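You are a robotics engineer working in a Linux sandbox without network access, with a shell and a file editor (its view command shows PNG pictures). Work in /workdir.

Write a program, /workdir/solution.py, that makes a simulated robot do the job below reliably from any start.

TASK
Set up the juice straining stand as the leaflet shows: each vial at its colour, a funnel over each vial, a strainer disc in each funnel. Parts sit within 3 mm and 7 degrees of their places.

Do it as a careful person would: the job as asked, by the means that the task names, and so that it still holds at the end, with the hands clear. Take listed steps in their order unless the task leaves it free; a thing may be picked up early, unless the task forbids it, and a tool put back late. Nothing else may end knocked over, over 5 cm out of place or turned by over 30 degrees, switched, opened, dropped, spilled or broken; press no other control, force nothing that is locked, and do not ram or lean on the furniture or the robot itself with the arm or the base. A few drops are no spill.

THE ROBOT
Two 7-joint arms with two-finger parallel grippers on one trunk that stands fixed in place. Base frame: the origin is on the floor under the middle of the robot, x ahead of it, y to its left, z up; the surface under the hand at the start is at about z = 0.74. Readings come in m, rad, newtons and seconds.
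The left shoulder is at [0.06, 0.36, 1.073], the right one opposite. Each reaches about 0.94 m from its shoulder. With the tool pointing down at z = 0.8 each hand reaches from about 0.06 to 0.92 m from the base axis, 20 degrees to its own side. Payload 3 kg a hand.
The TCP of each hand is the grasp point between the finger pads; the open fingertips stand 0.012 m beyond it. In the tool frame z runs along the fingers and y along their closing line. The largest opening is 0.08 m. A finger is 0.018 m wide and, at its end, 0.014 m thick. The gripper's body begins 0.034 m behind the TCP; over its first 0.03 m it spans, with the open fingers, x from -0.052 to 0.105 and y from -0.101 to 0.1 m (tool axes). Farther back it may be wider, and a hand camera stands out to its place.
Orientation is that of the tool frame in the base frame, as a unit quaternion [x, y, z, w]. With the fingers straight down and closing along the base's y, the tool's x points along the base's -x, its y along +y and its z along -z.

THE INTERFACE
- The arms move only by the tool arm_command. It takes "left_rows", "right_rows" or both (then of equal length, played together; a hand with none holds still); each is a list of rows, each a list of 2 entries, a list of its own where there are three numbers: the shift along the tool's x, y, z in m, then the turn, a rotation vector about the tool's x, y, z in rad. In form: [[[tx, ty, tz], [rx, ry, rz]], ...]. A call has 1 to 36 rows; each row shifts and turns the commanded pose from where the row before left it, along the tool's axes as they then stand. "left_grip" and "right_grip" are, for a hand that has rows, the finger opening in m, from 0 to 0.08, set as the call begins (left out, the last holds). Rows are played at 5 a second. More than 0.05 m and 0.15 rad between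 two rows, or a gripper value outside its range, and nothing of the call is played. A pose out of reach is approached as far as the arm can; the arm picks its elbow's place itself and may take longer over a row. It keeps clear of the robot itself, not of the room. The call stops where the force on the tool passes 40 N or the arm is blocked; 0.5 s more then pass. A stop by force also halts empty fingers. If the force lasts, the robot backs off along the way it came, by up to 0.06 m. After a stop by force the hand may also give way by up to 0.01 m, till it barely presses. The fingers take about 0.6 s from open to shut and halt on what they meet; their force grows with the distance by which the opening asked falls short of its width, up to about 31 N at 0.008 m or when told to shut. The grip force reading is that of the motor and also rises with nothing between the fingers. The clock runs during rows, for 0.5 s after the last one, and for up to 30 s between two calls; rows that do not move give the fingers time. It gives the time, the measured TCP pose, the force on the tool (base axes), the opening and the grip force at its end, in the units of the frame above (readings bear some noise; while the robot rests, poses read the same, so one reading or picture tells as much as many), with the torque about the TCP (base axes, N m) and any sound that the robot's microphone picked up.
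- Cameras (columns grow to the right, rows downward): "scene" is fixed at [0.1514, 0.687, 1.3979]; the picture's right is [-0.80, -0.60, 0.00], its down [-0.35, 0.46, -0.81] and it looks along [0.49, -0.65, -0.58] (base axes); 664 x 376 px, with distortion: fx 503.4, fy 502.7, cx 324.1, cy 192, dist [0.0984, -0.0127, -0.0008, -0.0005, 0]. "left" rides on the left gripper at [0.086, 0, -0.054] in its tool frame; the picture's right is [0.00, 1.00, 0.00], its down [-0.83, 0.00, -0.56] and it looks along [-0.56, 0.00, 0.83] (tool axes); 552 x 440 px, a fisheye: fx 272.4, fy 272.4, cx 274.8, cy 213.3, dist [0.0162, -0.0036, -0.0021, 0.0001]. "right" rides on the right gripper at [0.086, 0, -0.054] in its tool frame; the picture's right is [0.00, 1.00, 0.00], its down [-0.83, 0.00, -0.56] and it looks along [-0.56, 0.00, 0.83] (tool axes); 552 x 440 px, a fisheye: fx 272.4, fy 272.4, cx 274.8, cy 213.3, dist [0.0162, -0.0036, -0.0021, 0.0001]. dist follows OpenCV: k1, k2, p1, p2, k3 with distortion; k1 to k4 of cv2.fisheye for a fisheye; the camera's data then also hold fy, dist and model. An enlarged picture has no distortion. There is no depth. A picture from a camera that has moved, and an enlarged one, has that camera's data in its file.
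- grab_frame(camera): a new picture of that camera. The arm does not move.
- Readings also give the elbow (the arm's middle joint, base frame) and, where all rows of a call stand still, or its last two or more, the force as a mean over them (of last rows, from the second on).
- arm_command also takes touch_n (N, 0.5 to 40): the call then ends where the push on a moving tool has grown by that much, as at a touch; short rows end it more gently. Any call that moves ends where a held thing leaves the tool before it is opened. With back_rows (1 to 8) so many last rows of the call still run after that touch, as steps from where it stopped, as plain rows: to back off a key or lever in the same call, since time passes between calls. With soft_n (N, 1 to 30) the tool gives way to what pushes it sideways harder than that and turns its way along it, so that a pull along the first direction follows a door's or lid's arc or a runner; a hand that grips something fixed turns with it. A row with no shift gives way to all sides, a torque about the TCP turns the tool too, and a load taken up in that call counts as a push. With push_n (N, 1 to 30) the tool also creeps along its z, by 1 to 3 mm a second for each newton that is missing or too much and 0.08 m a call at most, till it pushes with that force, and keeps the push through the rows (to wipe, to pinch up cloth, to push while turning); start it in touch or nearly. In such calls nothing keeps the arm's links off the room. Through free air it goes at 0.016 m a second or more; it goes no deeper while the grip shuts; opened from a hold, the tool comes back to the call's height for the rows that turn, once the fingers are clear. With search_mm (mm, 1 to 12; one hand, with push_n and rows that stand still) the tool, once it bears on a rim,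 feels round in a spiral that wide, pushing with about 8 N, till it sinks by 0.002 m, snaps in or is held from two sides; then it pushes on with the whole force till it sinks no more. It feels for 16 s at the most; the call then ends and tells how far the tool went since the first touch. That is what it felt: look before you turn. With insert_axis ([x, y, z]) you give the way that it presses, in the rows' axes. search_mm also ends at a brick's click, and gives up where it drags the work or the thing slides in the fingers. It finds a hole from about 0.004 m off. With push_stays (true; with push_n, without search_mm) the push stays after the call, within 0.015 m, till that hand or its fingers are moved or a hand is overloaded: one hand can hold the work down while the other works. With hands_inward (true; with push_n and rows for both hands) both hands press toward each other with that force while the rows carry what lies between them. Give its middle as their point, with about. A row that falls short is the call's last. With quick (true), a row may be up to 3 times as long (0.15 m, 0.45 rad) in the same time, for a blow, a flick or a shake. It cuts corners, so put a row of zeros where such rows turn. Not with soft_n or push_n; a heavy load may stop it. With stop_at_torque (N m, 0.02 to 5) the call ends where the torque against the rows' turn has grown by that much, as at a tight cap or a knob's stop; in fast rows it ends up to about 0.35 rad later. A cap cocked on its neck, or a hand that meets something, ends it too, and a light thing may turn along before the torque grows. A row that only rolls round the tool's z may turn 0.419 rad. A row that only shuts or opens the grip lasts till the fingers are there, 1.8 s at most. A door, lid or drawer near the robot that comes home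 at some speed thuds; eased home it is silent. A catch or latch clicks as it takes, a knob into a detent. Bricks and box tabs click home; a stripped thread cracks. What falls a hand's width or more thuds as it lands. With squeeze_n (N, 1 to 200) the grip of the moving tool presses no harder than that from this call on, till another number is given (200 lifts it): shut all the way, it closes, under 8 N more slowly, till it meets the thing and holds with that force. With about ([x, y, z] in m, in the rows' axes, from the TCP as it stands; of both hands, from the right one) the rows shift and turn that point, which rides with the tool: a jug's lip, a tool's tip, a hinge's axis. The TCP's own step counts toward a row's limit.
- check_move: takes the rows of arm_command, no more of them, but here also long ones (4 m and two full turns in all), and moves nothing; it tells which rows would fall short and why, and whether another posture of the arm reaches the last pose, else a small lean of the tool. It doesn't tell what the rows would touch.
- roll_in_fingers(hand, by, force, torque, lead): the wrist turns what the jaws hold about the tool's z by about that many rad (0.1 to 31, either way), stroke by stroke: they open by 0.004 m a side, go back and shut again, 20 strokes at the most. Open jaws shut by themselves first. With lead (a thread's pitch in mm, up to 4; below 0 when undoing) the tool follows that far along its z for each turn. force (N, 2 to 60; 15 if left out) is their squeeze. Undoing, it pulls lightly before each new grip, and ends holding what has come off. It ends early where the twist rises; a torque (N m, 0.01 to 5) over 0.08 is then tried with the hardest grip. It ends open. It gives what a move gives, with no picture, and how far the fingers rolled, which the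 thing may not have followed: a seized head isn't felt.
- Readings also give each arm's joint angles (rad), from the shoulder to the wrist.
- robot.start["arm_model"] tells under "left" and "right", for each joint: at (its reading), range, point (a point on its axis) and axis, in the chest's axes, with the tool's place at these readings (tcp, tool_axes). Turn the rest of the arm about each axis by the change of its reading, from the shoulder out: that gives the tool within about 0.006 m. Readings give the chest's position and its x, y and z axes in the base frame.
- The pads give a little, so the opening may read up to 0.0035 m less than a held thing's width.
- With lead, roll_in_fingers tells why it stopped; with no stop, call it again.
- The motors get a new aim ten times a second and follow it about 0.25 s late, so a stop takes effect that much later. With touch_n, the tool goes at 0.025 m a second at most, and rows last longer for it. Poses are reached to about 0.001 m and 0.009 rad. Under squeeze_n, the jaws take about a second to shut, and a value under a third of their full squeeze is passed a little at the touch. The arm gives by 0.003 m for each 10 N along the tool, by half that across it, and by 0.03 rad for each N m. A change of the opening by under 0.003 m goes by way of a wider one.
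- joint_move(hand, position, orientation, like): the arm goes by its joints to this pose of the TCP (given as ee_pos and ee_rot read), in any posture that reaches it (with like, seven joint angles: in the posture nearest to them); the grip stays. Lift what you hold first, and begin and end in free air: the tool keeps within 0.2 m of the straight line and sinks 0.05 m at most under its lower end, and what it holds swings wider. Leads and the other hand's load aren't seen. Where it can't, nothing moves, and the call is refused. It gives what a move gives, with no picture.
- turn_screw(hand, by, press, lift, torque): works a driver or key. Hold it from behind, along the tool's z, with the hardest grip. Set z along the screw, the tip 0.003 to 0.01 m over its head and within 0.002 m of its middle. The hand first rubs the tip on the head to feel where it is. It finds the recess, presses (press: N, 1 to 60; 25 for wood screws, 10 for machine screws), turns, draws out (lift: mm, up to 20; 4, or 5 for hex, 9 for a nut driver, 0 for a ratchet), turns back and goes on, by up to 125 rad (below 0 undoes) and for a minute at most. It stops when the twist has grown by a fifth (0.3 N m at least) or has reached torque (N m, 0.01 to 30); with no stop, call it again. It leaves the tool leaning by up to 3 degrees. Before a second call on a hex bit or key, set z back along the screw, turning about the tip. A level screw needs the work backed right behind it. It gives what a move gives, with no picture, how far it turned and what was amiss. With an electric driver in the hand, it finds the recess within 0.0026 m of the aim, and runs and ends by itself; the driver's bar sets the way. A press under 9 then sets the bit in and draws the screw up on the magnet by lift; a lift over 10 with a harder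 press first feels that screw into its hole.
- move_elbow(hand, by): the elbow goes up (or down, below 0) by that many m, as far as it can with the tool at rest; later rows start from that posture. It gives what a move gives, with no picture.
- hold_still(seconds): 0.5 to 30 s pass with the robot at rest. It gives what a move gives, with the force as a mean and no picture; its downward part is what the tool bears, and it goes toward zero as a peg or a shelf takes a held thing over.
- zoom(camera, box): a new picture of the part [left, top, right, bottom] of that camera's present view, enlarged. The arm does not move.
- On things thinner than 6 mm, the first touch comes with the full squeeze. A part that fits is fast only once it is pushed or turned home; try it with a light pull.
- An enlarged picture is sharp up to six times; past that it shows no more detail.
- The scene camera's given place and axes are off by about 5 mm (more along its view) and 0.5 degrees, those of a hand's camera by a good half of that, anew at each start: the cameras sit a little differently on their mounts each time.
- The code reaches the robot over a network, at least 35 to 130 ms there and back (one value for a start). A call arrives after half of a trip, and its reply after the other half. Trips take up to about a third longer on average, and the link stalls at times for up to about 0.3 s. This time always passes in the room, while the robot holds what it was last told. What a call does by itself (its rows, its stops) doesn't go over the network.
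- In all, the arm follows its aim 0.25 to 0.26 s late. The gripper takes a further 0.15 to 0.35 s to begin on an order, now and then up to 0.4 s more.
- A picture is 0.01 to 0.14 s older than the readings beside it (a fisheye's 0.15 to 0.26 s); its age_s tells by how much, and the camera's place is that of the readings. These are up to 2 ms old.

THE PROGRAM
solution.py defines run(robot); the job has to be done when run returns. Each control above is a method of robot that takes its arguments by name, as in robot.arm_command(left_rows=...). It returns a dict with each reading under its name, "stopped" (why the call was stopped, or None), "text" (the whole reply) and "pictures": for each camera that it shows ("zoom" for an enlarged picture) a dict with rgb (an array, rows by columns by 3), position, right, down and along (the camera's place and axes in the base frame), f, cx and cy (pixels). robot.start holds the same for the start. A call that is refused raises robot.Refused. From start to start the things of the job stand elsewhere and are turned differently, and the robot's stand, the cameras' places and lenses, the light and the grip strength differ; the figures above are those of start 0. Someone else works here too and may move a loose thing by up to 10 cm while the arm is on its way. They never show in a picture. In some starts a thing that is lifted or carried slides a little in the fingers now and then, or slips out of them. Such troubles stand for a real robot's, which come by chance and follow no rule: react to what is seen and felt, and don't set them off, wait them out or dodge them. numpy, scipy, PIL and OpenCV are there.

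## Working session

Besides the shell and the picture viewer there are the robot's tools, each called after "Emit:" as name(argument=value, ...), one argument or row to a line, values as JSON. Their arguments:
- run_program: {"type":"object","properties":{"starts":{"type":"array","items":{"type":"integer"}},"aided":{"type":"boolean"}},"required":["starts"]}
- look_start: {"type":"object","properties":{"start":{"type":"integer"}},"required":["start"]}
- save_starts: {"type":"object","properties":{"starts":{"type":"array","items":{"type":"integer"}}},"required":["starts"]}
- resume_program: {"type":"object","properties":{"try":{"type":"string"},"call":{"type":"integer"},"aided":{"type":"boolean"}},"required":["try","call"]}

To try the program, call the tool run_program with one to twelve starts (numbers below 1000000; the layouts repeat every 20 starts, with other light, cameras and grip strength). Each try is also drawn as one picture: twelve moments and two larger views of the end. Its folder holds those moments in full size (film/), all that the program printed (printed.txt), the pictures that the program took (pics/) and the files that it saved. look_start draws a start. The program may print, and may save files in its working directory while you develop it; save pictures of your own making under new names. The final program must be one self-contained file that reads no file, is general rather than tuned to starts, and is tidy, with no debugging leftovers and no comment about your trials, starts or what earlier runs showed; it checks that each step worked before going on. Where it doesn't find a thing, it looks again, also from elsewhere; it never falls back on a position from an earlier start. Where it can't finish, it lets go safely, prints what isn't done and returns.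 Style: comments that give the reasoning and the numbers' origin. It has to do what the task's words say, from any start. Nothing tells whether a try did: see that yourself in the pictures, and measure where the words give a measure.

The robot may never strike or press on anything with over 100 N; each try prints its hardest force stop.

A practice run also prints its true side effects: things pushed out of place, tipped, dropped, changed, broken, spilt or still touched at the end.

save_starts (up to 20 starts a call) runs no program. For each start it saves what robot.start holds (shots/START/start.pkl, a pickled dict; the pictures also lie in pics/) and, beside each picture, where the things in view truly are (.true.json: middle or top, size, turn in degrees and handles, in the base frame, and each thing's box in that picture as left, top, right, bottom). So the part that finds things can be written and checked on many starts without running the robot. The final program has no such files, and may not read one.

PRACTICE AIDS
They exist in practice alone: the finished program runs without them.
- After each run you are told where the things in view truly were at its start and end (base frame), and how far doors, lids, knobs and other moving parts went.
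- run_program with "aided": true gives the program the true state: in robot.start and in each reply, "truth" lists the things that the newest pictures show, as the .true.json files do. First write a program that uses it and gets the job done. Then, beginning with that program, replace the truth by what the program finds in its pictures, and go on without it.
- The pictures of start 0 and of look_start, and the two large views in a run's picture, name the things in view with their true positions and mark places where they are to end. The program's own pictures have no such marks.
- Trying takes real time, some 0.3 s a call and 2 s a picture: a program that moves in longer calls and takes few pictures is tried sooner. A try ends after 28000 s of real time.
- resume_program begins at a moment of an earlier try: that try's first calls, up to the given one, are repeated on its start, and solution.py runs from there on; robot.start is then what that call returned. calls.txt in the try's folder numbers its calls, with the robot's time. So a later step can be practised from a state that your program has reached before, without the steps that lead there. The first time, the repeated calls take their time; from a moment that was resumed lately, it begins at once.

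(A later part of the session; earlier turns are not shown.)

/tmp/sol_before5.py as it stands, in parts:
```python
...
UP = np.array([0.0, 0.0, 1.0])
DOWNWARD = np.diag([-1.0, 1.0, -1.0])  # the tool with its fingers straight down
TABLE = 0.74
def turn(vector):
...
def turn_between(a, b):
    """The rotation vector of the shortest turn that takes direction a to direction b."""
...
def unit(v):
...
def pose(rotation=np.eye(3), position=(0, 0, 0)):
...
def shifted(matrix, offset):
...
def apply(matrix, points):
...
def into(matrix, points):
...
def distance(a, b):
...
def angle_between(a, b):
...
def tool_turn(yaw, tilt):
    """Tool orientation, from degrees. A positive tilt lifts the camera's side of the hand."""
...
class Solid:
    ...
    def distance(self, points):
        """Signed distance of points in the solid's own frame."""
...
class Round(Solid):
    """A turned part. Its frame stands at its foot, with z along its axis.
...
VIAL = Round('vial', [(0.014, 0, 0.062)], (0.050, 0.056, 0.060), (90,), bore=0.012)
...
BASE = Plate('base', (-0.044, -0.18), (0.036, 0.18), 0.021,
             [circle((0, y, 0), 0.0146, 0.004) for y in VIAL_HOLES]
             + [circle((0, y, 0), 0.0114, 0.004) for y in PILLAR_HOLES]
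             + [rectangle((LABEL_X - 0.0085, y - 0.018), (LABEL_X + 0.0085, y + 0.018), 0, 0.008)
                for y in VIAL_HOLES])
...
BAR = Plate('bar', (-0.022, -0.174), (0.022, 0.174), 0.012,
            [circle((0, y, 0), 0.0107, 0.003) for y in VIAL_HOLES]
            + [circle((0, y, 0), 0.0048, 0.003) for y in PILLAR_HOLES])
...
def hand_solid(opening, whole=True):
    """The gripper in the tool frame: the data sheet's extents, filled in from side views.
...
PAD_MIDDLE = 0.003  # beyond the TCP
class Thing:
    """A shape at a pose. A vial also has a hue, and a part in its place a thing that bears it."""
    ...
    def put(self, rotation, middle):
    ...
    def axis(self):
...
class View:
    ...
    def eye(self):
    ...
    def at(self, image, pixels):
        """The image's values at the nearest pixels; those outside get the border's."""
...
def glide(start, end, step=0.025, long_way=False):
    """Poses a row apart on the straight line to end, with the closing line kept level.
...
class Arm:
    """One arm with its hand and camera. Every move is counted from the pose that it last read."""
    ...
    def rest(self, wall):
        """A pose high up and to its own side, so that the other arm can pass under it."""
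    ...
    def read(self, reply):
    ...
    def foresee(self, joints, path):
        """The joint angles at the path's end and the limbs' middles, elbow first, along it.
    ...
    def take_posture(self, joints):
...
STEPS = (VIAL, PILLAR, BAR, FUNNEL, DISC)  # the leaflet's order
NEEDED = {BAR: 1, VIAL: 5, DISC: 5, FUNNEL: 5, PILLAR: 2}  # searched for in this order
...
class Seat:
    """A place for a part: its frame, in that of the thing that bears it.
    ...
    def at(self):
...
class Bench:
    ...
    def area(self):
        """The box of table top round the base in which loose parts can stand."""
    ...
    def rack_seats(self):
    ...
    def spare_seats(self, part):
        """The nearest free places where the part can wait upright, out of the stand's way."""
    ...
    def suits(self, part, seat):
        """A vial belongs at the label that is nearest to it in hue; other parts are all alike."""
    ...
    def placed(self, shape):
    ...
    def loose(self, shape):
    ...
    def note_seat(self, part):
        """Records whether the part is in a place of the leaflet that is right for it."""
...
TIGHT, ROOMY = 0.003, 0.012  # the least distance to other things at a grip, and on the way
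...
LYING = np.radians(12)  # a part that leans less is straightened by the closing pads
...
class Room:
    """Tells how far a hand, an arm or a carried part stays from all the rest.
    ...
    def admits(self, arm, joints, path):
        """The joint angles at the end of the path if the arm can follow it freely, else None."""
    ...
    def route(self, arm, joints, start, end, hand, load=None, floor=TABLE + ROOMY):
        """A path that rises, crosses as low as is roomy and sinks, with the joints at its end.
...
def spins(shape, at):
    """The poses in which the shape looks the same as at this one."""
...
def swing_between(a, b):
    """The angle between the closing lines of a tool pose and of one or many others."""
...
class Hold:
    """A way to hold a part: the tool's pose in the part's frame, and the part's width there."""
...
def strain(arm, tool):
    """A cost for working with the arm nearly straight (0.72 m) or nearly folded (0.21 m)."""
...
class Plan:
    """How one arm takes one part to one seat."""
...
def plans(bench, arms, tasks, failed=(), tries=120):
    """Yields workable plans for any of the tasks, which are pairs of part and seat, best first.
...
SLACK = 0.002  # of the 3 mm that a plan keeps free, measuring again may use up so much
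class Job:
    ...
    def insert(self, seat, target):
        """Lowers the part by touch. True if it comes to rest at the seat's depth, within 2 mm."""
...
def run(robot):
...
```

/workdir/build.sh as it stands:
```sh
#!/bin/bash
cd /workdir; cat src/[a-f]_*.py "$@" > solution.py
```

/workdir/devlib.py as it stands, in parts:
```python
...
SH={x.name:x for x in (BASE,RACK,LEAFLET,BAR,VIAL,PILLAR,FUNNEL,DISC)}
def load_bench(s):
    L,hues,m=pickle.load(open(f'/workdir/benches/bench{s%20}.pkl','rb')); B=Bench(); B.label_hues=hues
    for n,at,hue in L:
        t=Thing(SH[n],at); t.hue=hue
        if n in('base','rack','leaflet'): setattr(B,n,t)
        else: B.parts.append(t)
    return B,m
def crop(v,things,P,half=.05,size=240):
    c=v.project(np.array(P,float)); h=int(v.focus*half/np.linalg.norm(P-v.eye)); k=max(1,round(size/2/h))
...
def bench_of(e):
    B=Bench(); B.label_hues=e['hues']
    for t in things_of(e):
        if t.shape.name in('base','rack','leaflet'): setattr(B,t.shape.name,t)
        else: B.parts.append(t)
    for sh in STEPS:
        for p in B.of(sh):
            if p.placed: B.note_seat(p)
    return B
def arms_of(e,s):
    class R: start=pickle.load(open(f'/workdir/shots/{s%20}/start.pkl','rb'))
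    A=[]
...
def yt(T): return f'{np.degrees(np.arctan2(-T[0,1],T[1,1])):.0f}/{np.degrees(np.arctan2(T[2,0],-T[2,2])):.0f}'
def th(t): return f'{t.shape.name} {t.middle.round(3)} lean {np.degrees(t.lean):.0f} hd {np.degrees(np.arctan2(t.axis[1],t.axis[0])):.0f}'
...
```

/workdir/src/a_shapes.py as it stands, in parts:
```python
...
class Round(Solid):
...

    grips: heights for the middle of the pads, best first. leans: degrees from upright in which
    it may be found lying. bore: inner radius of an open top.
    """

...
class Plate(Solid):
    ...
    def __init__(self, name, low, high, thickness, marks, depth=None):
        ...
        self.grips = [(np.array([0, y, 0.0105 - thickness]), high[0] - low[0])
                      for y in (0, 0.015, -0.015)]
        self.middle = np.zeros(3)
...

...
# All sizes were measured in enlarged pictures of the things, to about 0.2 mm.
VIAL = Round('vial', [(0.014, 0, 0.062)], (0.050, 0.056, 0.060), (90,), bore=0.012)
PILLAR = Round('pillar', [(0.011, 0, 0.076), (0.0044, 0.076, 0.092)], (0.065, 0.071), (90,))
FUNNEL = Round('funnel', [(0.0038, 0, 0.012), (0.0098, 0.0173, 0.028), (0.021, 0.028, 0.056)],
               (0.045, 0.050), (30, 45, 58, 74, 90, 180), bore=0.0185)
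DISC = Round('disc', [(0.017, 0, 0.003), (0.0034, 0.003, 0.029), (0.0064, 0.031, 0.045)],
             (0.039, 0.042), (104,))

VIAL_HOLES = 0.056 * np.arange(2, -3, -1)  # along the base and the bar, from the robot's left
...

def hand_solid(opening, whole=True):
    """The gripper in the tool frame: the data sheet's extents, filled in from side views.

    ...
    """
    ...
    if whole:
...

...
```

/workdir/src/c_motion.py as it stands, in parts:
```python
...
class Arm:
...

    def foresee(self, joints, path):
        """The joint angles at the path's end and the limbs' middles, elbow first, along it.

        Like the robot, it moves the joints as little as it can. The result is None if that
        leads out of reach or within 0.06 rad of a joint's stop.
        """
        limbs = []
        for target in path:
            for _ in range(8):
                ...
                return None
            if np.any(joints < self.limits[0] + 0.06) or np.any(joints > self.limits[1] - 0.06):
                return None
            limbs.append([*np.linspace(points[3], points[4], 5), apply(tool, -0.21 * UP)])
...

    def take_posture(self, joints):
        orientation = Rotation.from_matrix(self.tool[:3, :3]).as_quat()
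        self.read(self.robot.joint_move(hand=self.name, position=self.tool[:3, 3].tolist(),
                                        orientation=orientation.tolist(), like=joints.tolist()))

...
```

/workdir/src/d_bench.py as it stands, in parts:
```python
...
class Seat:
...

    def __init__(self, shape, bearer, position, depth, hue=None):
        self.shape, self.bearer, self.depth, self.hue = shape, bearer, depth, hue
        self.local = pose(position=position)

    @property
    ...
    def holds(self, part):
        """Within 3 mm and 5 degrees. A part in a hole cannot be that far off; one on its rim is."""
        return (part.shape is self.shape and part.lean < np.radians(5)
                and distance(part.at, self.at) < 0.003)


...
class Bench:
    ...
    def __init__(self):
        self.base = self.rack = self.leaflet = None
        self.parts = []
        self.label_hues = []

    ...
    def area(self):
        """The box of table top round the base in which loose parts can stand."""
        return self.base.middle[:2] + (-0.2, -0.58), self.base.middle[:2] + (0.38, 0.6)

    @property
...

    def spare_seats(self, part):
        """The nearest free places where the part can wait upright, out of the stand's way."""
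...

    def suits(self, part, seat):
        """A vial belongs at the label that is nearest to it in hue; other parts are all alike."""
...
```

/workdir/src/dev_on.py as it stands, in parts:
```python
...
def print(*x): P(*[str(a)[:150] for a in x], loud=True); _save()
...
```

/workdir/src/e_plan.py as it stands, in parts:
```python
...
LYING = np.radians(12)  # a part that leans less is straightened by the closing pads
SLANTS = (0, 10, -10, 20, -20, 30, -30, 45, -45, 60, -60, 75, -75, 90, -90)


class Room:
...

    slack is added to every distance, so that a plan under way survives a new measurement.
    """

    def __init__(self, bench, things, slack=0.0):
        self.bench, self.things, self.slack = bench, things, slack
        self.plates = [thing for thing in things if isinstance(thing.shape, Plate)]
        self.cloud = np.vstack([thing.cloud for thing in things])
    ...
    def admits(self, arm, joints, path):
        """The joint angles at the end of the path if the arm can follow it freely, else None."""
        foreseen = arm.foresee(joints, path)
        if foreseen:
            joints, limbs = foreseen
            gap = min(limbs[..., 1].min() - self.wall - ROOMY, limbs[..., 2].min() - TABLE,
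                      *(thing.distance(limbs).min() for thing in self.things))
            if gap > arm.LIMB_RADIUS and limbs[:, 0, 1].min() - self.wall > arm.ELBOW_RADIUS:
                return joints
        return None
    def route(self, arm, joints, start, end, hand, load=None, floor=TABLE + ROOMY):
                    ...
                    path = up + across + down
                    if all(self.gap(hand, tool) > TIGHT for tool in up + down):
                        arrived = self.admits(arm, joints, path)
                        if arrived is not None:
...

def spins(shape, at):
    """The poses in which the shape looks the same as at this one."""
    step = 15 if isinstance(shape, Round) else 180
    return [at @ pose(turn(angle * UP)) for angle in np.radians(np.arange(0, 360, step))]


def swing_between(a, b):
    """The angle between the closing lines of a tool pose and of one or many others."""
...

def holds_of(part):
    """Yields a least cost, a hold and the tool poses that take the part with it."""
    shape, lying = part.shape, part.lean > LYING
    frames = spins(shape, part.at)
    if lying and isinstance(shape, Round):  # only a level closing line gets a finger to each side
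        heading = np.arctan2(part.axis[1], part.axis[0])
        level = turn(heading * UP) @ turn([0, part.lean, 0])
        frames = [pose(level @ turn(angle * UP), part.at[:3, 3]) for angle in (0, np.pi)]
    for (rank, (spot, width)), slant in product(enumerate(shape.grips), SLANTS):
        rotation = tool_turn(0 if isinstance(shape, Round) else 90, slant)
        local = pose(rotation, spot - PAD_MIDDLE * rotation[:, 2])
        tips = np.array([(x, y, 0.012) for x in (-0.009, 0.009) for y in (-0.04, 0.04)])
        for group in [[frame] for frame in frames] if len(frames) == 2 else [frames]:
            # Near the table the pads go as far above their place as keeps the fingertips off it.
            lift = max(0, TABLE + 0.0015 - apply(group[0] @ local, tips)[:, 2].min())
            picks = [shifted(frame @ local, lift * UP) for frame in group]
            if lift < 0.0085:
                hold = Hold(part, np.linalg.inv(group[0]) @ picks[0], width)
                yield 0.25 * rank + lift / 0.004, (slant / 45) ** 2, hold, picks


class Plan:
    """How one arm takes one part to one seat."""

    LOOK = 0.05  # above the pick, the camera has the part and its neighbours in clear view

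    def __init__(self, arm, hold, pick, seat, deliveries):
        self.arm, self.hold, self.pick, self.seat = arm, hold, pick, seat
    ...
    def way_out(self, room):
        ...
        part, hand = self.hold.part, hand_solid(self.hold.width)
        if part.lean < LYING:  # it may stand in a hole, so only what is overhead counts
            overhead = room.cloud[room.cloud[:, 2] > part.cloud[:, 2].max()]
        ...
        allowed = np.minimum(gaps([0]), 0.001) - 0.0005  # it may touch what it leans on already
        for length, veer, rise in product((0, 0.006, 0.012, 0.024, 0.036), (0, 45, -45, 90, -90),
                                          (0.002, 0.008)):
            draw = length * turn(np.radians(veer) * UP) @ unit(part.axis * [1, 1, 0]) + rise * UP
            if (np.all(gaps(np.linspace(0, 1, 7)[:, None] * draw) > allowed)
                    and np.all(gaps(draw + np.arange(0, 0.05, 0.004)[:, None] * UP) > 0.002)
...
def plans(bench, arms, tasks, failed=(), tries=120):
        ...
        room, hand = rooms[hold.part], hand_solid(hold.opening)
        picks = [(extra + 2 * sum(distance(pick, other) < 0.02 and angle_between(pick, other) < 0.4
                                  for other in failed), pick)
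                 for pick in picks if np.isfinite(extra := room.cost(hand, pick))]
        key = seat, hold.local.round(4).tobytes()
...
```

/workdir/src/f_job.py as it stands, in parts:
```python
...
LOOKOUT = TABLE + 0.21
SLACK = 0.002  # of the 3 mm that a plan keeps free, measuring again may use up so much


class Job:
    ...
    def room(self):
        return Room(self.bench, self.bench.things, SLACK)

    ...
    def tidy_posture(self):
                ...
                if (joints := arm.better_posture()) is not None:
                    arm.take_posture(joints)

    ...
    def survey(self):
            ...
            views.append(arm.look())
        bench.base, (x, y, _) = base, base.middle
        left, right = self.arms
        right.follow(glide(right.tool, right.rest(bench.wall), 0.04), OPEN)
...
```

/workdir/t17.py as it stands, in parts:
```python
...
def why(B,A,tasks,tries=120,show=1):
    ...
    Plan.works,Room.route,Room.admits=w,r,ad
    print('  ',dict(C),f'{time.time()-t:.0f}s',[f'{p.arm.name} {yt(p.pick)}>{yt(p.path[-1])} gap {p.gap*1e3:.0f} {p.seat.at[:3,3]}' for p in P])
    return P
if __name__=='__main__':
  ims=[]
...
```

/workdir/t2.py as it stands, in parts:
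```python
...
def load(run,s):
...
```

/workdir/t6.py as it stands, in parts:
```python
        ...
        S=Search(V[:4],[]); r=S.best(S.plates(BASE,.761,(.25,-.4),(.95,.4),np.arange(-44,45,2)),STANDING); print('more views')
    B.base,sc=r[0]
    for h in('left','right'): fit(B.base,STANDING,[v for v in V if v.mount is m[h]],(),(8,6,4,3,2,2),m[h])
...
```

View /workdir/view/a.png

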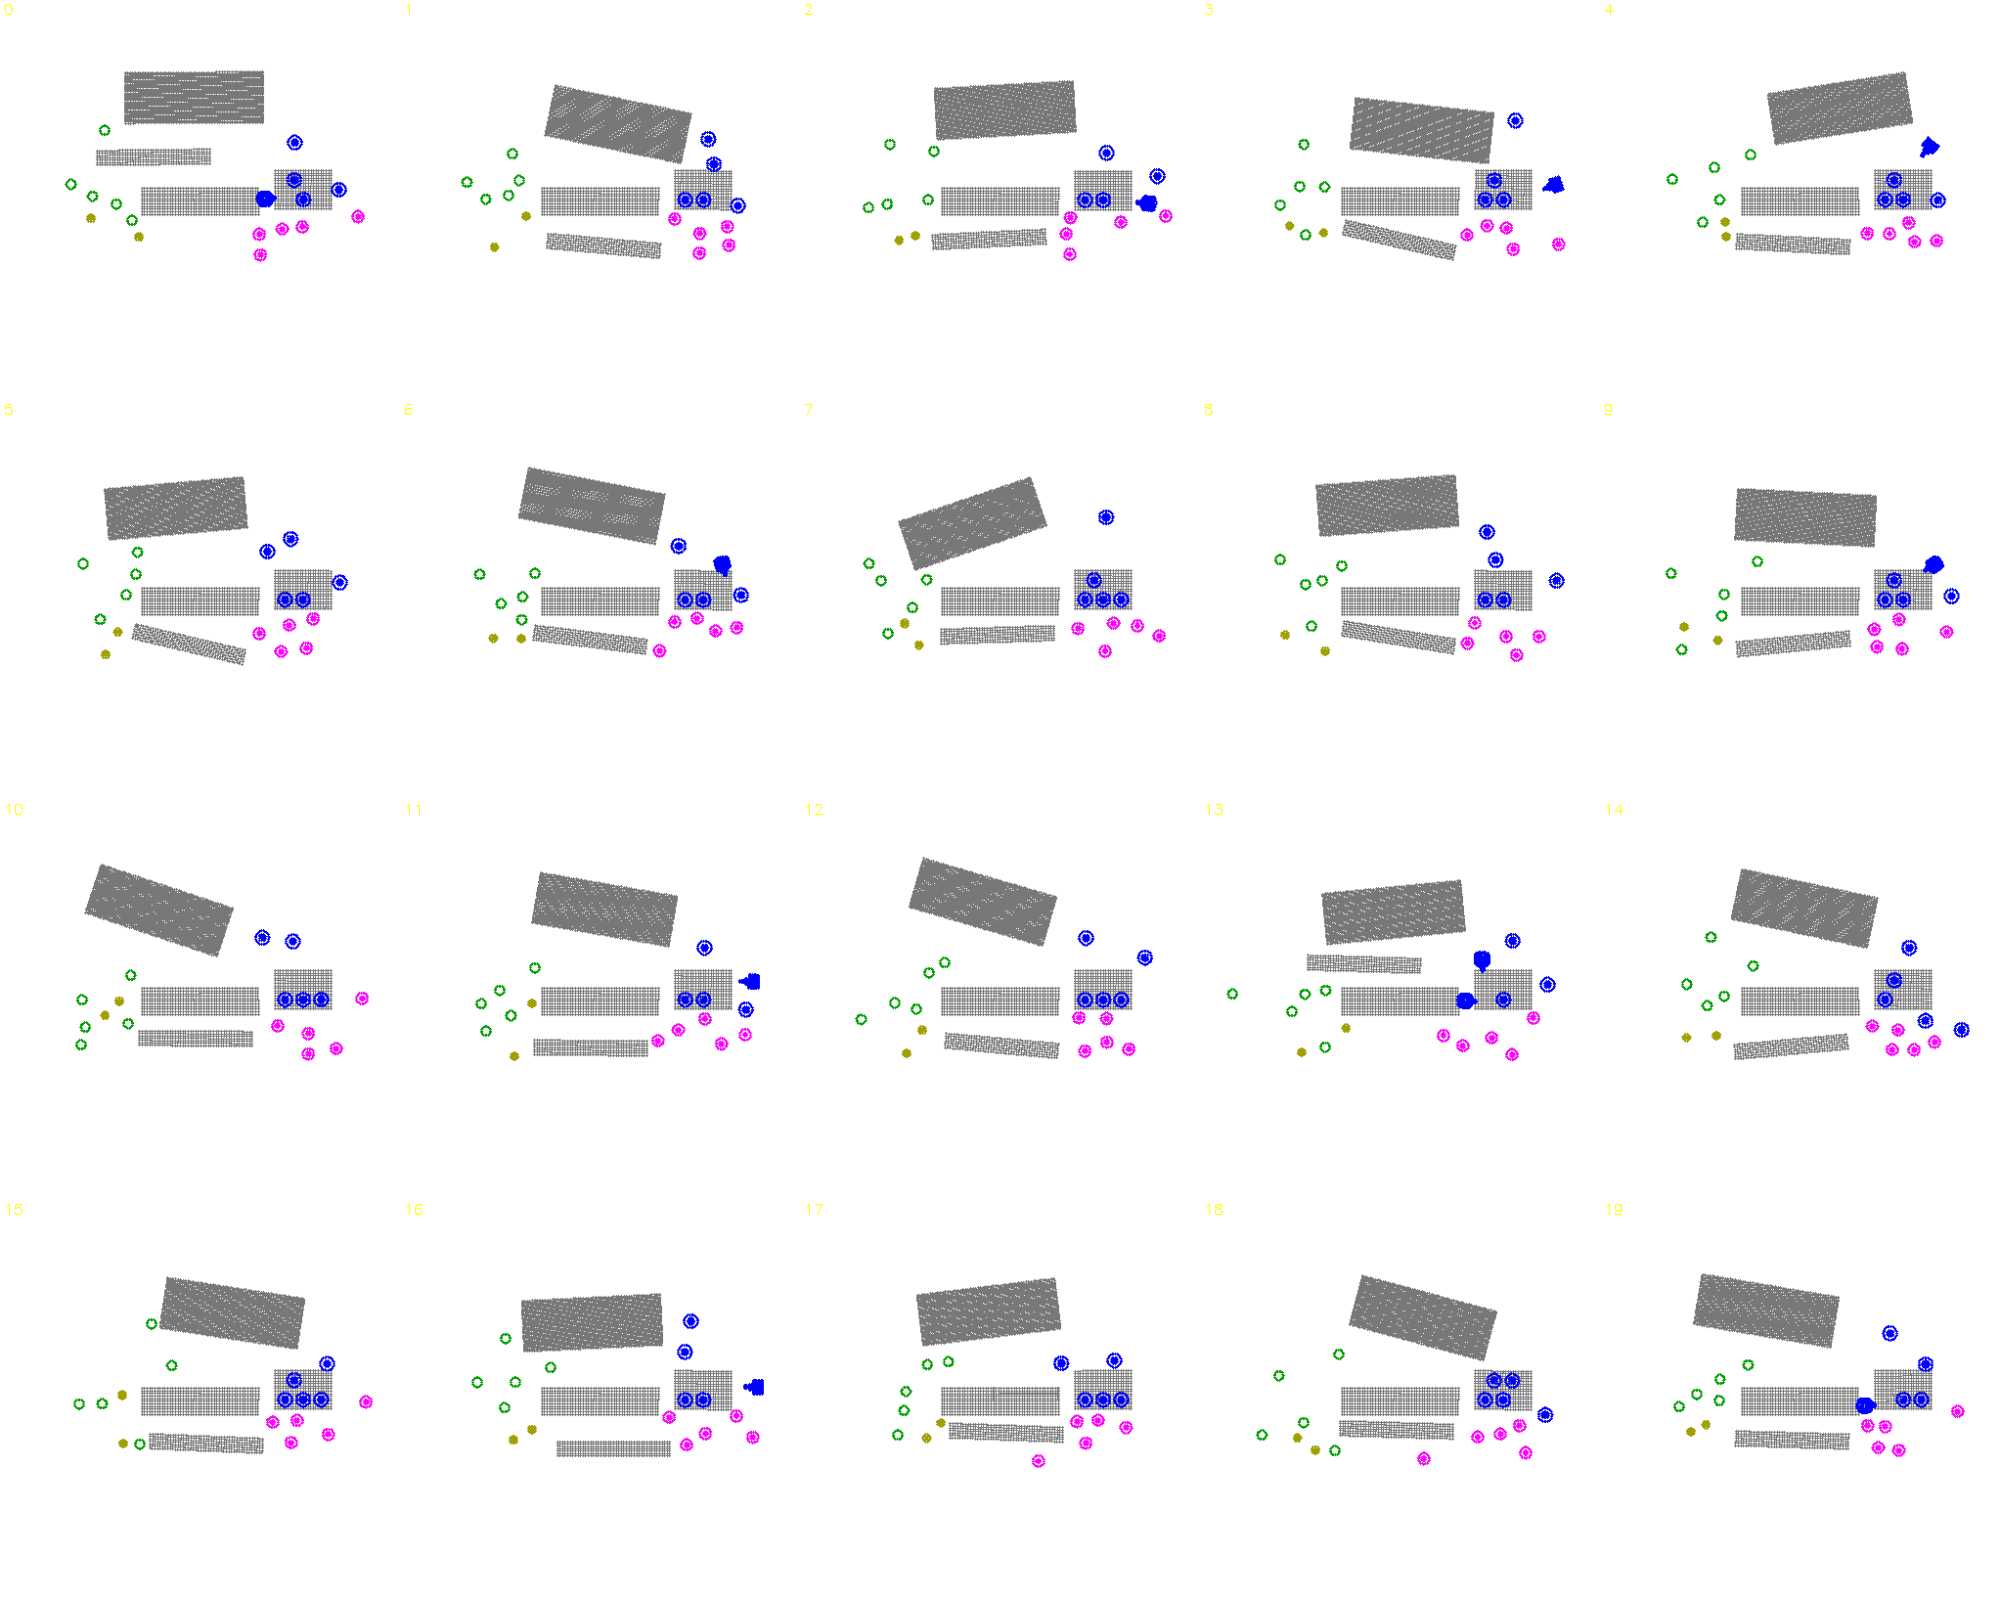

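```bash
cd /workdir && cp -r src src_v2 && python - <<'E'
import re
def sub(f,a,b,n=1):
    s=open(f).read(); assert s.count(a)>=1,(f,a); assert n==0 or s.count(a)==n,(f,a,s.count(a)); open(f,'w').write(s.replace(a,b))
A,B,C,D,Ep,F=[f'src/{x}.py' for x in 'a_shapes b_vision c_motion d_bench e_plan f_job'.split()]
# shapes
sub(A,'''    grips: heights for the middle of the pads, best first. leans: degrees from upright in which
    it may be found lying. bore: inner radius of an open top.''','''    grips: heights for the middle of the pads, best first. leans: degrees from upright in which
    it may be found lying; it is laid down in the first. bore: inner radius of an open top.''')
sub(A,'''for y in (0, 0.015, -0.015)]''','''for y in (0, 0.015, -0.015, 0.03, -0.03)]''')
sub(A,'''VIAL = Round('vial', [(0.014, 0, 0.062)], (0.050, 0.056, 0.060), (90,), bore=0.012)
PILLAR = Round('pillar', [(0.011, 0, 0.076), (0.0044, 0.076, 0.092)], (0.065, 0.071), (90,))
FUNNEL = Round('funnel', [(0.0038, 0, 0.012), (0.0098, 0.0173, 0.028), (0.021, 0.028, 0.056)],
               (0.045, 0.050), (30, 45, 58, 74, 90, 180), bore=0.0185)
DISC = Round('disc', [(0.017, 0, 0.003), (0.0034, 0.003, 0.029), (0.0064, 0.031, 0.045)],
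             (0.039, 0.042), (104,))
''','''VIAL = Round('vial', [(0.014, 0, 0.062)], (0.050, 0.056, 0.060, 0.036, 0.021, 0.006), (90,),
             bore=0.012)
PILLAR = Round('pillar', [(0.011, 0, 0.076), (0.0044, 0.076, 0.092)],
               (0.065, 0.071, 0.052, 0.037, 0.022, 0.007), (90, 180))
FUNNEL = Round('funnel', [(0.0038, 0, 0.012), (0.0098, 0.0173, 0.028), (0.021, 0.028, 0.056)],
               (0.045, 0.050, 0.038, 0.032), (90, 74, 58, 45, 30, 180), bore=0.0185)
DISC = Round('disc', [(0.017, 0, 0.003), (0.0034, 0.003, 0.029), (0.0064, 0.031, 0.045)],
             (0.039, 0.042, 0.032, 0.001), (104,))
''')
# motion
sub(C,'''    def foresee(self, joints, path):
        """The joint angles at the path's end and the limbs' middles, elbow first, along it.

        Like the robot, it moves the joints as little as it can. The result is None if that
        leads out of reach or within 0.06 rad of a joint's stop.
        """
        limbs = []
''','''    def foresee(self, joints, path, margin=0.06):
        """The joint angles at the path's end and the limbs' middles, elbow first, along it.

        Like the robot, it moves the joints as little as it can. The result is None if that
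        leads out of reach or brings a joint within the margin of its stop. A joint that is
        there already may stay.
        """
        low = np.minimum(self.limits[0] + margin, joints - 0.02)
        high = np.maximum(self.limits[1] - margin, joints + 0.02)
        limbs = []
''')
sub(C,'''            if np.any(joints < self.limits[0] + 0.06) or np.any(joints > self.limits[1] - 0.06):
''','''            if np.any(joints < low) or np.any(joints > high):
''')
sub(C,'''    def take_posture(self, joints):
        orientation = Rotation.from_matrix(self.tool[:3, :3]).as_quat()
        self.read(self.robot.joint_move(hand=self.name, position=self.tool[:3, 3].tolist(),
''','''    def take_posture(self, tool, joints):
        orientation = Rotation.from_matrix(tool[:3, :3]).as_quat()
        self.read(self.robot.joint_move(hand=self.name, position=tool[:3, 3].tolist(),
''')
# bench
sub(D,'''    def __init__(self, shape, bearer, position, depth, hue=None):
        self.shape, self.bearer, self.depth, self.hue = shape, bearer, depth, hue
        self.local = pose(position=position)
''','''    def __init__(self, shape, bearer, position, depth, hue=None, rotation=np.eye(3)):
        self.shape, self.bearer, self.depth, self.hue = shape, bearer, depth, hue
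        self.local = pose(rotation, position)
''')
sub(D,'''        return (part.shape is self.shape and part.lean < np.radians(5)
                and distance(part.at, self.at) < 0.003)
''','''        return (part.axis @ self.at[:3, 2] > np.cos(np.radians(5))
                and distance(part.at, self.at) < 0.003)

    def straighten(self, part):
        """The pose in this seat that is the least turn from the part's present one."""
        if self.shape is BAR:
            return min(spins(BAR, self.at), key=lambda at: angle_between(at, part.at))
        return pose(turn(turn_between(part.axis, self.at[:3, 2])) @ part.at[:3, :3], self.at[:3, 3])
''')
s=open(D).read()
a=s.index('    def spare_seats(self, part):'); b=s.index('    def suits(self, part, seat):')
s=s[:a]+'''    def spare_seats(self, part, lying=False):
        """Free places where the part can wait, out of the stand's way; near and roomy ones first."""
        shape = part.shape
        if shape is FUNNEL and not lying:  # on the table it would stand on its thin stem
            return self.free(self.rack_seats())
        # 0.14 m beside the row of holes, the hand's body (0.102 m) clears what stands in them.
        spots = [(x, y, 0) for x in (-0.14, -0.07, 0, 0.07, 0.14) for y in np.arange(-0.48, 0.5, 0.03)
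                 if (abs(x) > 0.1 or abs(y) > 0.27) and (shape is not BAR or abs(y) < 0.2)]
        rotations = [turn(heading * UP) @ turn([0, np.radians(shape.leans[0]), 0])
                     for heading in np.arange(12) * np.pi / 6] if lying else [np.eye(3)]
        others, ranked = [thing for thing in self.things if thing is not part], []
        for spot, rotation in product(spots, rotations):
            position = spot - rotation @ shape.middle
            position[2] = -BASE.thickness - (shape.cloud @ rotation[2]).min()
            seat = Seat(shape, self.base, position, 0, rotation=rotation)
            corners = apply(seat.at, shape.cloud if shape is BAR else shape.corners)
            gap = min(other.distance(corners).min() for other in others)
            if gap > 0.01:
                ranked.append((distance(seat.at, part.at) - 4 * min(gap, 0.1 if lying else 0.05), seat))
        seats = []
        for _, seat in sorted(ranked, key=lambda entry: entry[0]):
            if all(distance(seat.at, other.at) + 0.06 * angle_between(seat.at, other.at) > 0.055
                   for other in seats) and len(seats) < 60:
                seats.append(seat)
        return seats

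    def as_built_up_to(self, part, others=()):
        """A copy with the part, all parts of earlier steps in their places, and the other others."""
        bench, earlier = copy(self), STEPS[:STEPS.index(part.shape)]
        bench.parts = [part] + [other for other in others if other.shape not in earlier]
        for shape in earlier:
            for seat in bench.seats(shape):
                bench.parts.append(Thing(shape, seat.at))
                bench.parts[-1].bearer = seat.bearer
        return bench

    def tasks(self, parts):
        """Pairs of one of these parts and a free place of the leaflet for it.

        Funnels and discs go in from left to right, so the right hand has room beside each.
        """
        return [(part, seat) for part in parts for seat in self.free(self.seats(part.shape))[
            :1 if part.shape in (FUNNEL, DISC) else None] if self.suits(part, seat)]

'''+s[b:]
open(D,'w').write(s)
sub(D,'''        self.base = self.rack = self.leaflet = None
''','''        self.base = self.rack = self.leaflet = None
        self.origin = None  # where the base first stood, which tells where the table is
''')
sub(D,'''        return self.base.middle[:2] + (-0.2, -0.58), self.base.middle[:2] + (0.38, 0.6)
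''','''        return self.origin[:2] + (-0.2, -0.58), self.origin[:2] + (0.38, 0.6)
''')
sub(F,'''        bench.base, (x, y, _) = base, base.middle
''','''        bench.base, bench.origin, (x, y, _) = base, base.middle, base.middle
''')
# spins moves to shapes
sp='''def spins(shape, at):
    """The poses in which the shape looks the same as at this one."""
    step = 15 if isinstance(shape, Round) else 180
    return [at @ pose(turn(angle * UP)) for angle in np.radians(np.arange(0, 360, step))]


'''
sub(Ep,sp,''); sub(A,'def hand_solid(',sp+'def hand_solid(')
# plan
sub(Ep,'''SLANTS = (0, 10, -10, 20, -20, 30, -30, 45, -45, 60, -60, 75, -75, 90, -90)
''','''TILTS = (0, 10, -10, 20, -20, 30, -30, 38, -38, 45, -45, 52, -52, 60, -60)
''')
sub(Ep,'''    slack is added to every distance, so that a plan under way survives a new measurement.
    """

    def __init__(self, bench, things, slack=0.0):
        self.bench, self.things, self.slack = bench, things, slack
''','''    A plan under way has to survive new measurements, so then it is lenient: it adds 2 mm to
    every distance and lets the joints come nearer to their stops.
    """

    def __init__(self, bench, things, lenient=False):
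        self.bench, self.things = bench, things
        self.slack, self.margin = (0.002, 0.06) if lenient else (0.0, 0.15)
''')
sub(Ep,'''        foreseen = arm.foresee(joints, path)
        if foreseen:
            joints, limbs = foreseen
''','''        foreseen = arm.foresee(joints, path, self.margin)
        if foreseen:
            joints, limbs = foreseen
''')
sub(Ep,'''            if gap > arm.LIMB_RADIUS and limbs[:, 0, 1].min() - self.wall > arm.ELBOW_RADIUS:
''','''            elbow_gaps = limbs[:, 0, 1] - self.wall
            if (gap + 4 * self.slack > arm.LIMB_RADIUS
                    and elbow_gaps.min() + 4 * self.slack > min(arm.ELBOW_RADIUS, elbow_gaps[0])):
''')
sub(Ep,'''                    if all(self.gap(hand, tool) > TIGHT for tool in up + down):
''','''                    least = min(TIGHT, self.gap(hand, start) - 0.001)  # it may start in a tight spot
                    if (all(self.gap(hand, tool) > least for tool in up)
                            and all(self.gap(hand, tool) > TIGHT for tool in down)):
''')
s=open(Ep).read()
a=s.index('def holds_of(part):'); b=s.index('class Plan:')
s=s[:a]+'''def holds_of(part):
    """Yields a hold's cost, the least that a pick adds to it, the hold and its picks."""
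    shape, lean = part.shape, np.degrees(part.lean)
    if isinstance(shape, Plate):
        groups = [(0, 0, [frame]) for frame in spins(shape, part.at)]
    elif np.sin(part.lean) < np.sin(LYING):  # upright or upside down
        groups = [(0, 180 * round(lean / 180), spins(shape, part.at))]
    else:  # only a nearly level closing line gets a finger to each side
        level = turn(np.arctan2(part.axis[1], part.axis[0]) * UP) @ turn([0, part.lean, 0])
        groups = [(abs(roll) / 12, side, [pose(level @ turn(np.radians(spin + roll) * UP),
                                               part.at[:3, 3])])
                  for spin, side in ((0, lean), (180, -lean)) for roll in (0, 10, -10, 20, -20)]
    for rank, (spot, width) in enumerate(shape.grips):
        hand = hand_solid(Hold(part, None, width).opening)
        for (cost, side, frames), tilt in product(groups, TILTS):
            rotation = tool_turn(90 if isinstance(shape, Plate) else 0, tilt - side)
            local = pose(rotation, spot - PAD_MIDDLE * rotation[:, 2])
            # Near the table the pads go as far above their place as keeps the hand off it.
            least = max(0, TABLE + 0.0015 - apply(frames[0] @ local, hand.corners)[:, 2].min())
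            for lift in np.arange(least, 0.0085, 0.004 if len(groups) > 2 else 1):
                picks = [shifted(frame @ local, lift * UP) for frame in frames]
                hold = Hold(part, np.linalg.inv(frames[0]) @ picks[0], width)
                if hand.distance(into(hold.local, shape.cloud)).min() > TIGHT:
                    yield cost + 0.25 * rank + lift / 0.004, (tilt / 45) ** 2, hold, picks


'''+s[b:]
s=s.replace('''        for length, veer, rise in product((0, 0.006, 0.012, 0.024, 0.036), (0, 45, -45, 90, -90),
                                          (0.002, 0.008)):
            draw = length * turn(np.radians(veer) * UP) @ unit(part.axis * [1, 1, 0]) + rise * UP
''','''        ways = [turn(np.radians(veer) * UP) @ unit(part.axis * [1, 1, 0])
                for veer in (0, 45, -45, 90, -90, 180)] + [part.axis * np.sign(part.axis[2])]
        for length, way, rise in product((0, 0.006, 0.012, 0.024, 0.036), ways, (0.002, 0.008)):
            draw = length * way + rise * UP
''')
s=s.replace('''        if part.lean < LYING:  # it may''','''        if np.sin(part.lean) < np.sin(LYING):  # it may''')
s+='''

def leads_on(bench, arms, part, seat):
    """Whether the part can go on from this spare seat: to its place or, if it lies, upright."""
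    ghost = copy(part)
    ghost.at = seat.at
    later = bench.as_built_up_to(ghost, [other for other in bench.parts if other is not part])
    tasks = later.tasks([ghost])
    if ghost.lean > LYING:
        tasks += [(ghost, spare) for spare in later.spare_seats(ghost)[:3]]
    return any(plans(later, arms, tasks, tries=12))


def push_length(room, arms, part, way):
    """How far to push the part this way, and whether the hand then has room to pick it up."""
    (low, high), cloud = room.bench.area, part.cloud
    allowed = [min(thing.distance(cloud).min(), 0) - 0.002 for thing in room.things]
    free = 0
    for length in np.arange(0.01, 0.26, 0.01):
        moved = cloud + length * way
        if (np.any(moved[:, :2] < low + 0.03) or np.any(moved[:, :2] > high - 0.03) or any(
                thing.distance(moved).min() < gap for thing, gap in zip(room.things, allowed))):
            break
        free = length
    for length in np.arange(0.01, free - 0.005, 0.02):
        ghost = Thing(part.shape, shifted(part.at, length * way))
        if any(room.gap(hand_solid(hold.opening), pick) > 2 * TIGHT
               and min(strain(arm, pick) for arm in arms) < 1
               for cost, _, hold, picks in holds_of(ghost) if cost < 1.2 for pick in picks):
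            return min(length + 0.02, free), True
    return min(free, 0.05), False


def pushes(bench, arms, part, failed=()):
    """Yields ways to push a hemmed-in part with closed fingers: arm, approach, start and end.

    It is pushed at its middle, along or across its length, as only then it goes straight.
    """
    room = Room(bench, [thing for thing in bench.things if thing is not part])
    whole, hand, cloud = Room(bench, bench.things), hand_solid(0), part.cloud
    along = part.at[:2, 1 if isinstance(part.shape, Plate) else 2]
    middle, options = (cloud.min(0) + cloud.max(0)) / 2, []
    for heading in np.arctan2(along[1], along[0]) + np.arange(4) * np.pi / 2:
        way = turn(heading * UP)[:, 0]
        length, frees = push_length(room, arms, part, way)
        for veer, tilt, rise in product(range(0, 360, 15) if length > 0.015 else (),
                                        (0, 12, -12, 22, -22, 35, 50), (0, 0.007, 0.014, 0.021)):
            tool = pose(tool_turn(np.degrees(heading) + veer, tilt))
            tips = apply(tool, hand.corners)
            tool[:3, 3] = middle - 0.008 * tool[:3, 2]
            tool[2, 3] = cloud[:, 2].min() + 0.003 + rise - tips[:, 2].min()
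            if tool[2, 3] + 0.012 * tool[2, 2] > middle[2] + 0.003:  # it would slide over the top
                continue
            back = 0.25  # come up from behind till the hand is 5 mm from the part
            while back > 0 and (gap := hand.distance(into(tool, cloud + back * way)).min()) > 0.005:
                back -= gap - 0.004
            start = shifted(tool, -back * way)
            end = shifted(start, (length + 0.005) * way)
            cost = room.cost(hand, start) + room.cost(hand, end)
            if np.isfinite(cost):
                cost += (6 * (not frees) + 10 * length + 100 * rise
                         + 3 * np.sin(np.radians(2 * veer)) ** 2 + 3 * resemblance(start, failed))
                options += [(cost + strain(arm, start) + strain(arm, end) + distance(arm.tool, start)
                             + 0.1 * swing_between(arm.tool, start), arm, start, end) for arm in arms]
    for cost, arm, start, end in sorted(options, key=lambda option: option[0])[:150]:
        above = shifted(start, Plan.LOOK * UP)
        down, stroke = glide(above, start, 0.01), glide(start, end, 0.01)
        stroke += glide(end, shifted(end, Plan.LOOK * UP), 0.01)
        if (np.isfinite(cost) and all(whole.gap(hand, tool) > TIGHT for tool in down)
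                and all(room.gap(hand, tool) > TIGHT for tool in stroke)):
            routed = whole.route(arm, arm.joints, arm.tool, above, hand)
            if routed and room.admits(arm, routed[1], down + stroke) is not None:
                yield arm, routed[0], start, end
'''
s=s.replace('''        picks = [(extra + 2 * sum(distance(pick, other) < 0.02 and angle_between(pick, other) < 0.4
                                  for other in failed), pick)
''','''        picks = [(extra + 2 * resemblance(pick, failed), pick)
''')
s=s.replace('''def holds_of(part):''','''def resemblance(tool, others):
    return sum(distance(tool, other) < 0.02 and angle_between(tool, other) < 0.4 for other in others)


def holds_of(part):''')
open(Ep,'w').write(s)
sub(F,'''SLACK = 0.002  # of the 3 mm that a plan keeps free, measuring again may use up so much
''','')
sub(F,'self.bench.things, SLACK)','self.bench.things, lenient=True)')
sub(F,'arm.take_posture(joints)','arm.take_posture(arm.tool, joints)')
sub('devlib.py','''        else: B.parts.append(t)
    return B,m''','''        else: B.parts.append(t)
    B.origin=B.base.middle
    return B,m''')
sub('devlib.py','''    for sh in STEPS:
''','''    B.origin=B.base.middle
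    for sh in STEPS:
''')
sub('t6.py','B.base,sc=r[0]','B.base,sc=r[0]; B.origin=B.base.middle')
E
./build.sh; cat > mc.py <<'E'
from devlib import *
def arms_for(s,B,side):
    class R: start=pickle.load(open(f'/workdir/shots/{s%20}/start.pkl','rb'))
    A=[Arm(R,'left'),Arm(R,'right')]
    for a in A:
        T=a.rest(B.wall) if a.side!=side else pose(DOWNWARD,(max(B.base.middle[0]-.05,.42),B.base.middle[1]+.1*side,.95))
        a.joints=a.foresee(a.home,glide(a.home_tool,T,.05))[0]; a.tool=T
    return A
def scene(seed,shape):
    rng=np.random.default_rng(seed); s=int(rng.integers(20)); B,_=load_bench(s)
    for sh in STEPS[:STEPS.index(shape)+1]:
        n=NEEDED[sh] if sh is not shape else int(rng.integers(NEEDED[sh]))
        for _ in range(n):
            T=B.tasks(B.loose(sh)); T.sort(key=lambda t:-t[0].lean.round(0)); p,seat=T[0 if T[0][0].lean>.3 else rng.integers(len(T))]; p.at=seat.at; B.note_seat(p)
    part=B.loose(shape)[0]; src=part.middle; dst=B.tasks([part])[0][1].at[:3,3]; B.parts.remove(part)
    for p in B.loose(BAR):
        if abs(into(B.base.at,p.middle)[0])<.125: p.at=B.base.at@pose(position=(-.14,0,-.009))
    while True:
        u=rng.uniform(0,1.3); P=src+min(u,1)*(dst-src)+rng.normal(0,.06,3)
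        lean=rng.choice({VIAL:[90]*19+[180],PILLAR:[90],FUNNEL:[58]*5+[90]*4+[180],DISC:[104]}[shape])
        part.put(turn(rng.uniform(0,7)*UP)@turn([0,np.radians(lean),0]),P); part.at=shifted(part.at,(TABLE-part.cloud[:,2].min())*UP)
        if B.base.distance(np.r_[part.middle[:2],.75][None])[0]<-.005: part.at=shifted(part.at,.0212*UP)
        if min(t.distance(part.cloud).min() for t in B.things)>0 and part.cloud[:,0].min()>B.area[0][0]+.01: break
    B.parts.append(part)
    return s,B,part,arms_for(s,B,1 if shape in(VIAL,PILLAR) else -1)
def rescue(B,A,part):
    if P:=next(plans(B,A,B.tasks([part])),None): return 'direct',P
    for lying in (False,True):
        seats=list(islice((x for x in B.spare_seats(part,lying) if leads_on(B,A,part,x)),6))
        if P:=next(plans(B,A,[(part,x) for x in seats]),None): return ('lay' if lying else 'spare'),P
    if P:=next(pushes(B,A,part),None): return 'push',P
    return f'NONE seats {len(seats)}',None
if __name__=='__main__':
    shape=SH[sys.argv[1]]
    for seed in range(int(sys.argv[2]),int(sys.argv[3])):
        s,B,part,A=scene(seed,shape); t=time.time(); r,P=rescue(B,A,part)
        o='' if P is None else f'{P[0].name} {yt(P[2])} {(P[3]-P[2])[:2,3]}' if r=='push' else f'{P.arm.name} {yt(P.pick)}>{yt(P.path[-1])} g{P.gap*1e3:.0f}'
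        print(seed,f'L{s}',len(B.placed(shape)),into(B.base.at,part.middle),th(part).split('lean')[1],r,o,f'{time.time()-t:.0f}s',flush=True)
E
export OMP_NUM_THREADS=1 OPENBLAS_NUM_THREADS=1; (timeout 500 python mc.py vial 0 14 > /tmp/m1.txt 2>&1 & timeout 500 python mc.py pillar 100 114 > /tmp/m2.txt 2>&1; wait); cat /tmp/m1.txt /tmp/m2.txt
```

```text
0 L17 3 [-0.064  0.315 -0.007]  90 hd -67 lay left -67/-0>-60/-0 g10 117s
1 L9 2 [0.019 0.173 0.014]  90 hd 164 direct left 164/38>-135/-52 g5 12s
2 L16 1 [ 0.111  0.112 -0.007]  90 hd 174 direct left -6/-10>180/80 g12 6s
3 L16 0 [ 0.098  0.408 -0.007]  90 hd -153 lay left 27/20>-90/20 g7 203s
4 L14 4 [ 0.076  0.235 -0.007]  90 hd -10 direct left -10/45>135/-45 g12 6s
5 L13 4 [ 0.08   0.333 -0.007]  90 hd 20 direct left -160/-10>-180/80 g12 10s
6 L8 2 [ 0.15   0.357 -0.007]  90 hd -28 direct left 152/-20>180/70 g12 9s
7 L18 3 [-0.037 -0.027  0.014]  90 hd 179 direct left 179/45>-135/-45 g12 21s
100 L15 0 [-0.043  0.301 -0.01 ]  90 hd 5 direct left 5/38>-45/-52 g12 6s
101 L6 1 [-0.052  0.314 -0.01 ]  90 hd 30 direct left 30/45>-60/-45 g12 5s
102 L8 1 [-0.004  0.299 -0.01 ]  90 hd 119 direct left 119/45>120/-45 g12 5s
103 L11 0 [ 0.064  0.065 -0.01 ]  90 hd -95 push left 175/-12 [0.016 0.194] 391s
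```

```bash
cd /workdir && export OMP_NUM_THREADS=1 OPENBLAS_NUM_THREADS=1 && cat > /tmp/p.py <<'E'
import sys; sys.path.insert(0,'/workdir')
from mc import *
import cProfile,pstats
s,B,part,A=scene(int(sys.argv[2]),SH[sys.argv[1]])
cProfile.run('print(rescue(B,A,part)[0])','/tmp/prof'); pstats.Stats('/tmp/prof').sort_stats('cumtime').print_stats(22)
E
python /tmp/p.py vial 0 | cut -c1-150 | tail -32
```

```text
Mon Dec 21 21:13:53 2026    /tmp/prof

         18626887 function calls (18626689 primitive calls) in 135.931 seconds

   Ordered by: cumulative time
   List reduced from 201 to 22 due to restriction <22>

   ncalls  tottime  percall  cumtime  percall filename:lineno(function)
        1    0.000    0.000  135.931  135.931 {built-in method builtins.exec}
        1    0.000    0.000  135.931  135.931 <string>:1(<module>)
        1    0.005    0.005  135.931  135.931 /workdir/mc.py:26(rescue)
       28    0.769    0.027  119.519    4.269 /workdir/solution.py:1423(plans)
       14    0.000    0.000   94.062    6.719 /workdir/mc.py:29(<genexpr>)
       12    0.038    0.003   94.062    7.838 /workdir/solution.py:1461(leads_on)
    18/12    0.000    0.000   90.865    7.572 {built-in method builtins.any}
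   159474    1.834    0.000   72.061    0.000 /workdir/solution.py:1249(cost)
   163122   13.911    0.000   70.236    0.000 /workdir/solution.py:1236(gap)
   215921   31.000    0.000   59.317    0.000 /workdir/solution.py:103(distance)
     6048    1.009    0.000   52.858    0.009 /workdir/solution.py:1307(deliveries)
        3    0.009    0.003   28.663    9.554 {built-in method builtins.next}
     5814    0.042    0.000   27.497    0.005 {built-in method builtins.sorted}
    21133    0.041    0.000   27.441    0.001 /workdir/solution.py:1430(<genexpr>)
    21161    1.990    0.000   27.400    0.001 /workdir/solution.py:1339(holds_of)
  1663437   22.366    0.000   22.366    0.000 {method 'reduce' of 'numpy.ufunc' objects}
   803839    6.791    0.000   19.930    0.000 {built-in method builtins.sum}
        8    0.105    0.013   16.349    2.044 /workdir/solution.py:1022(spare_seats)
   162602    0.476    0.000   16.240    0.000 /workdir/solution.py:316(distance)
     1495    0.033    0.000   13.583    0.009 {built-in method builtins.all}
  3104429   13.135    0.000   13.135    0.000 /workdir/solution.py:112(<genexpr>)
   148995    0.259    0.000   12.221    0.000 /workdir/solution.py:1246(<genexpr>)
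```

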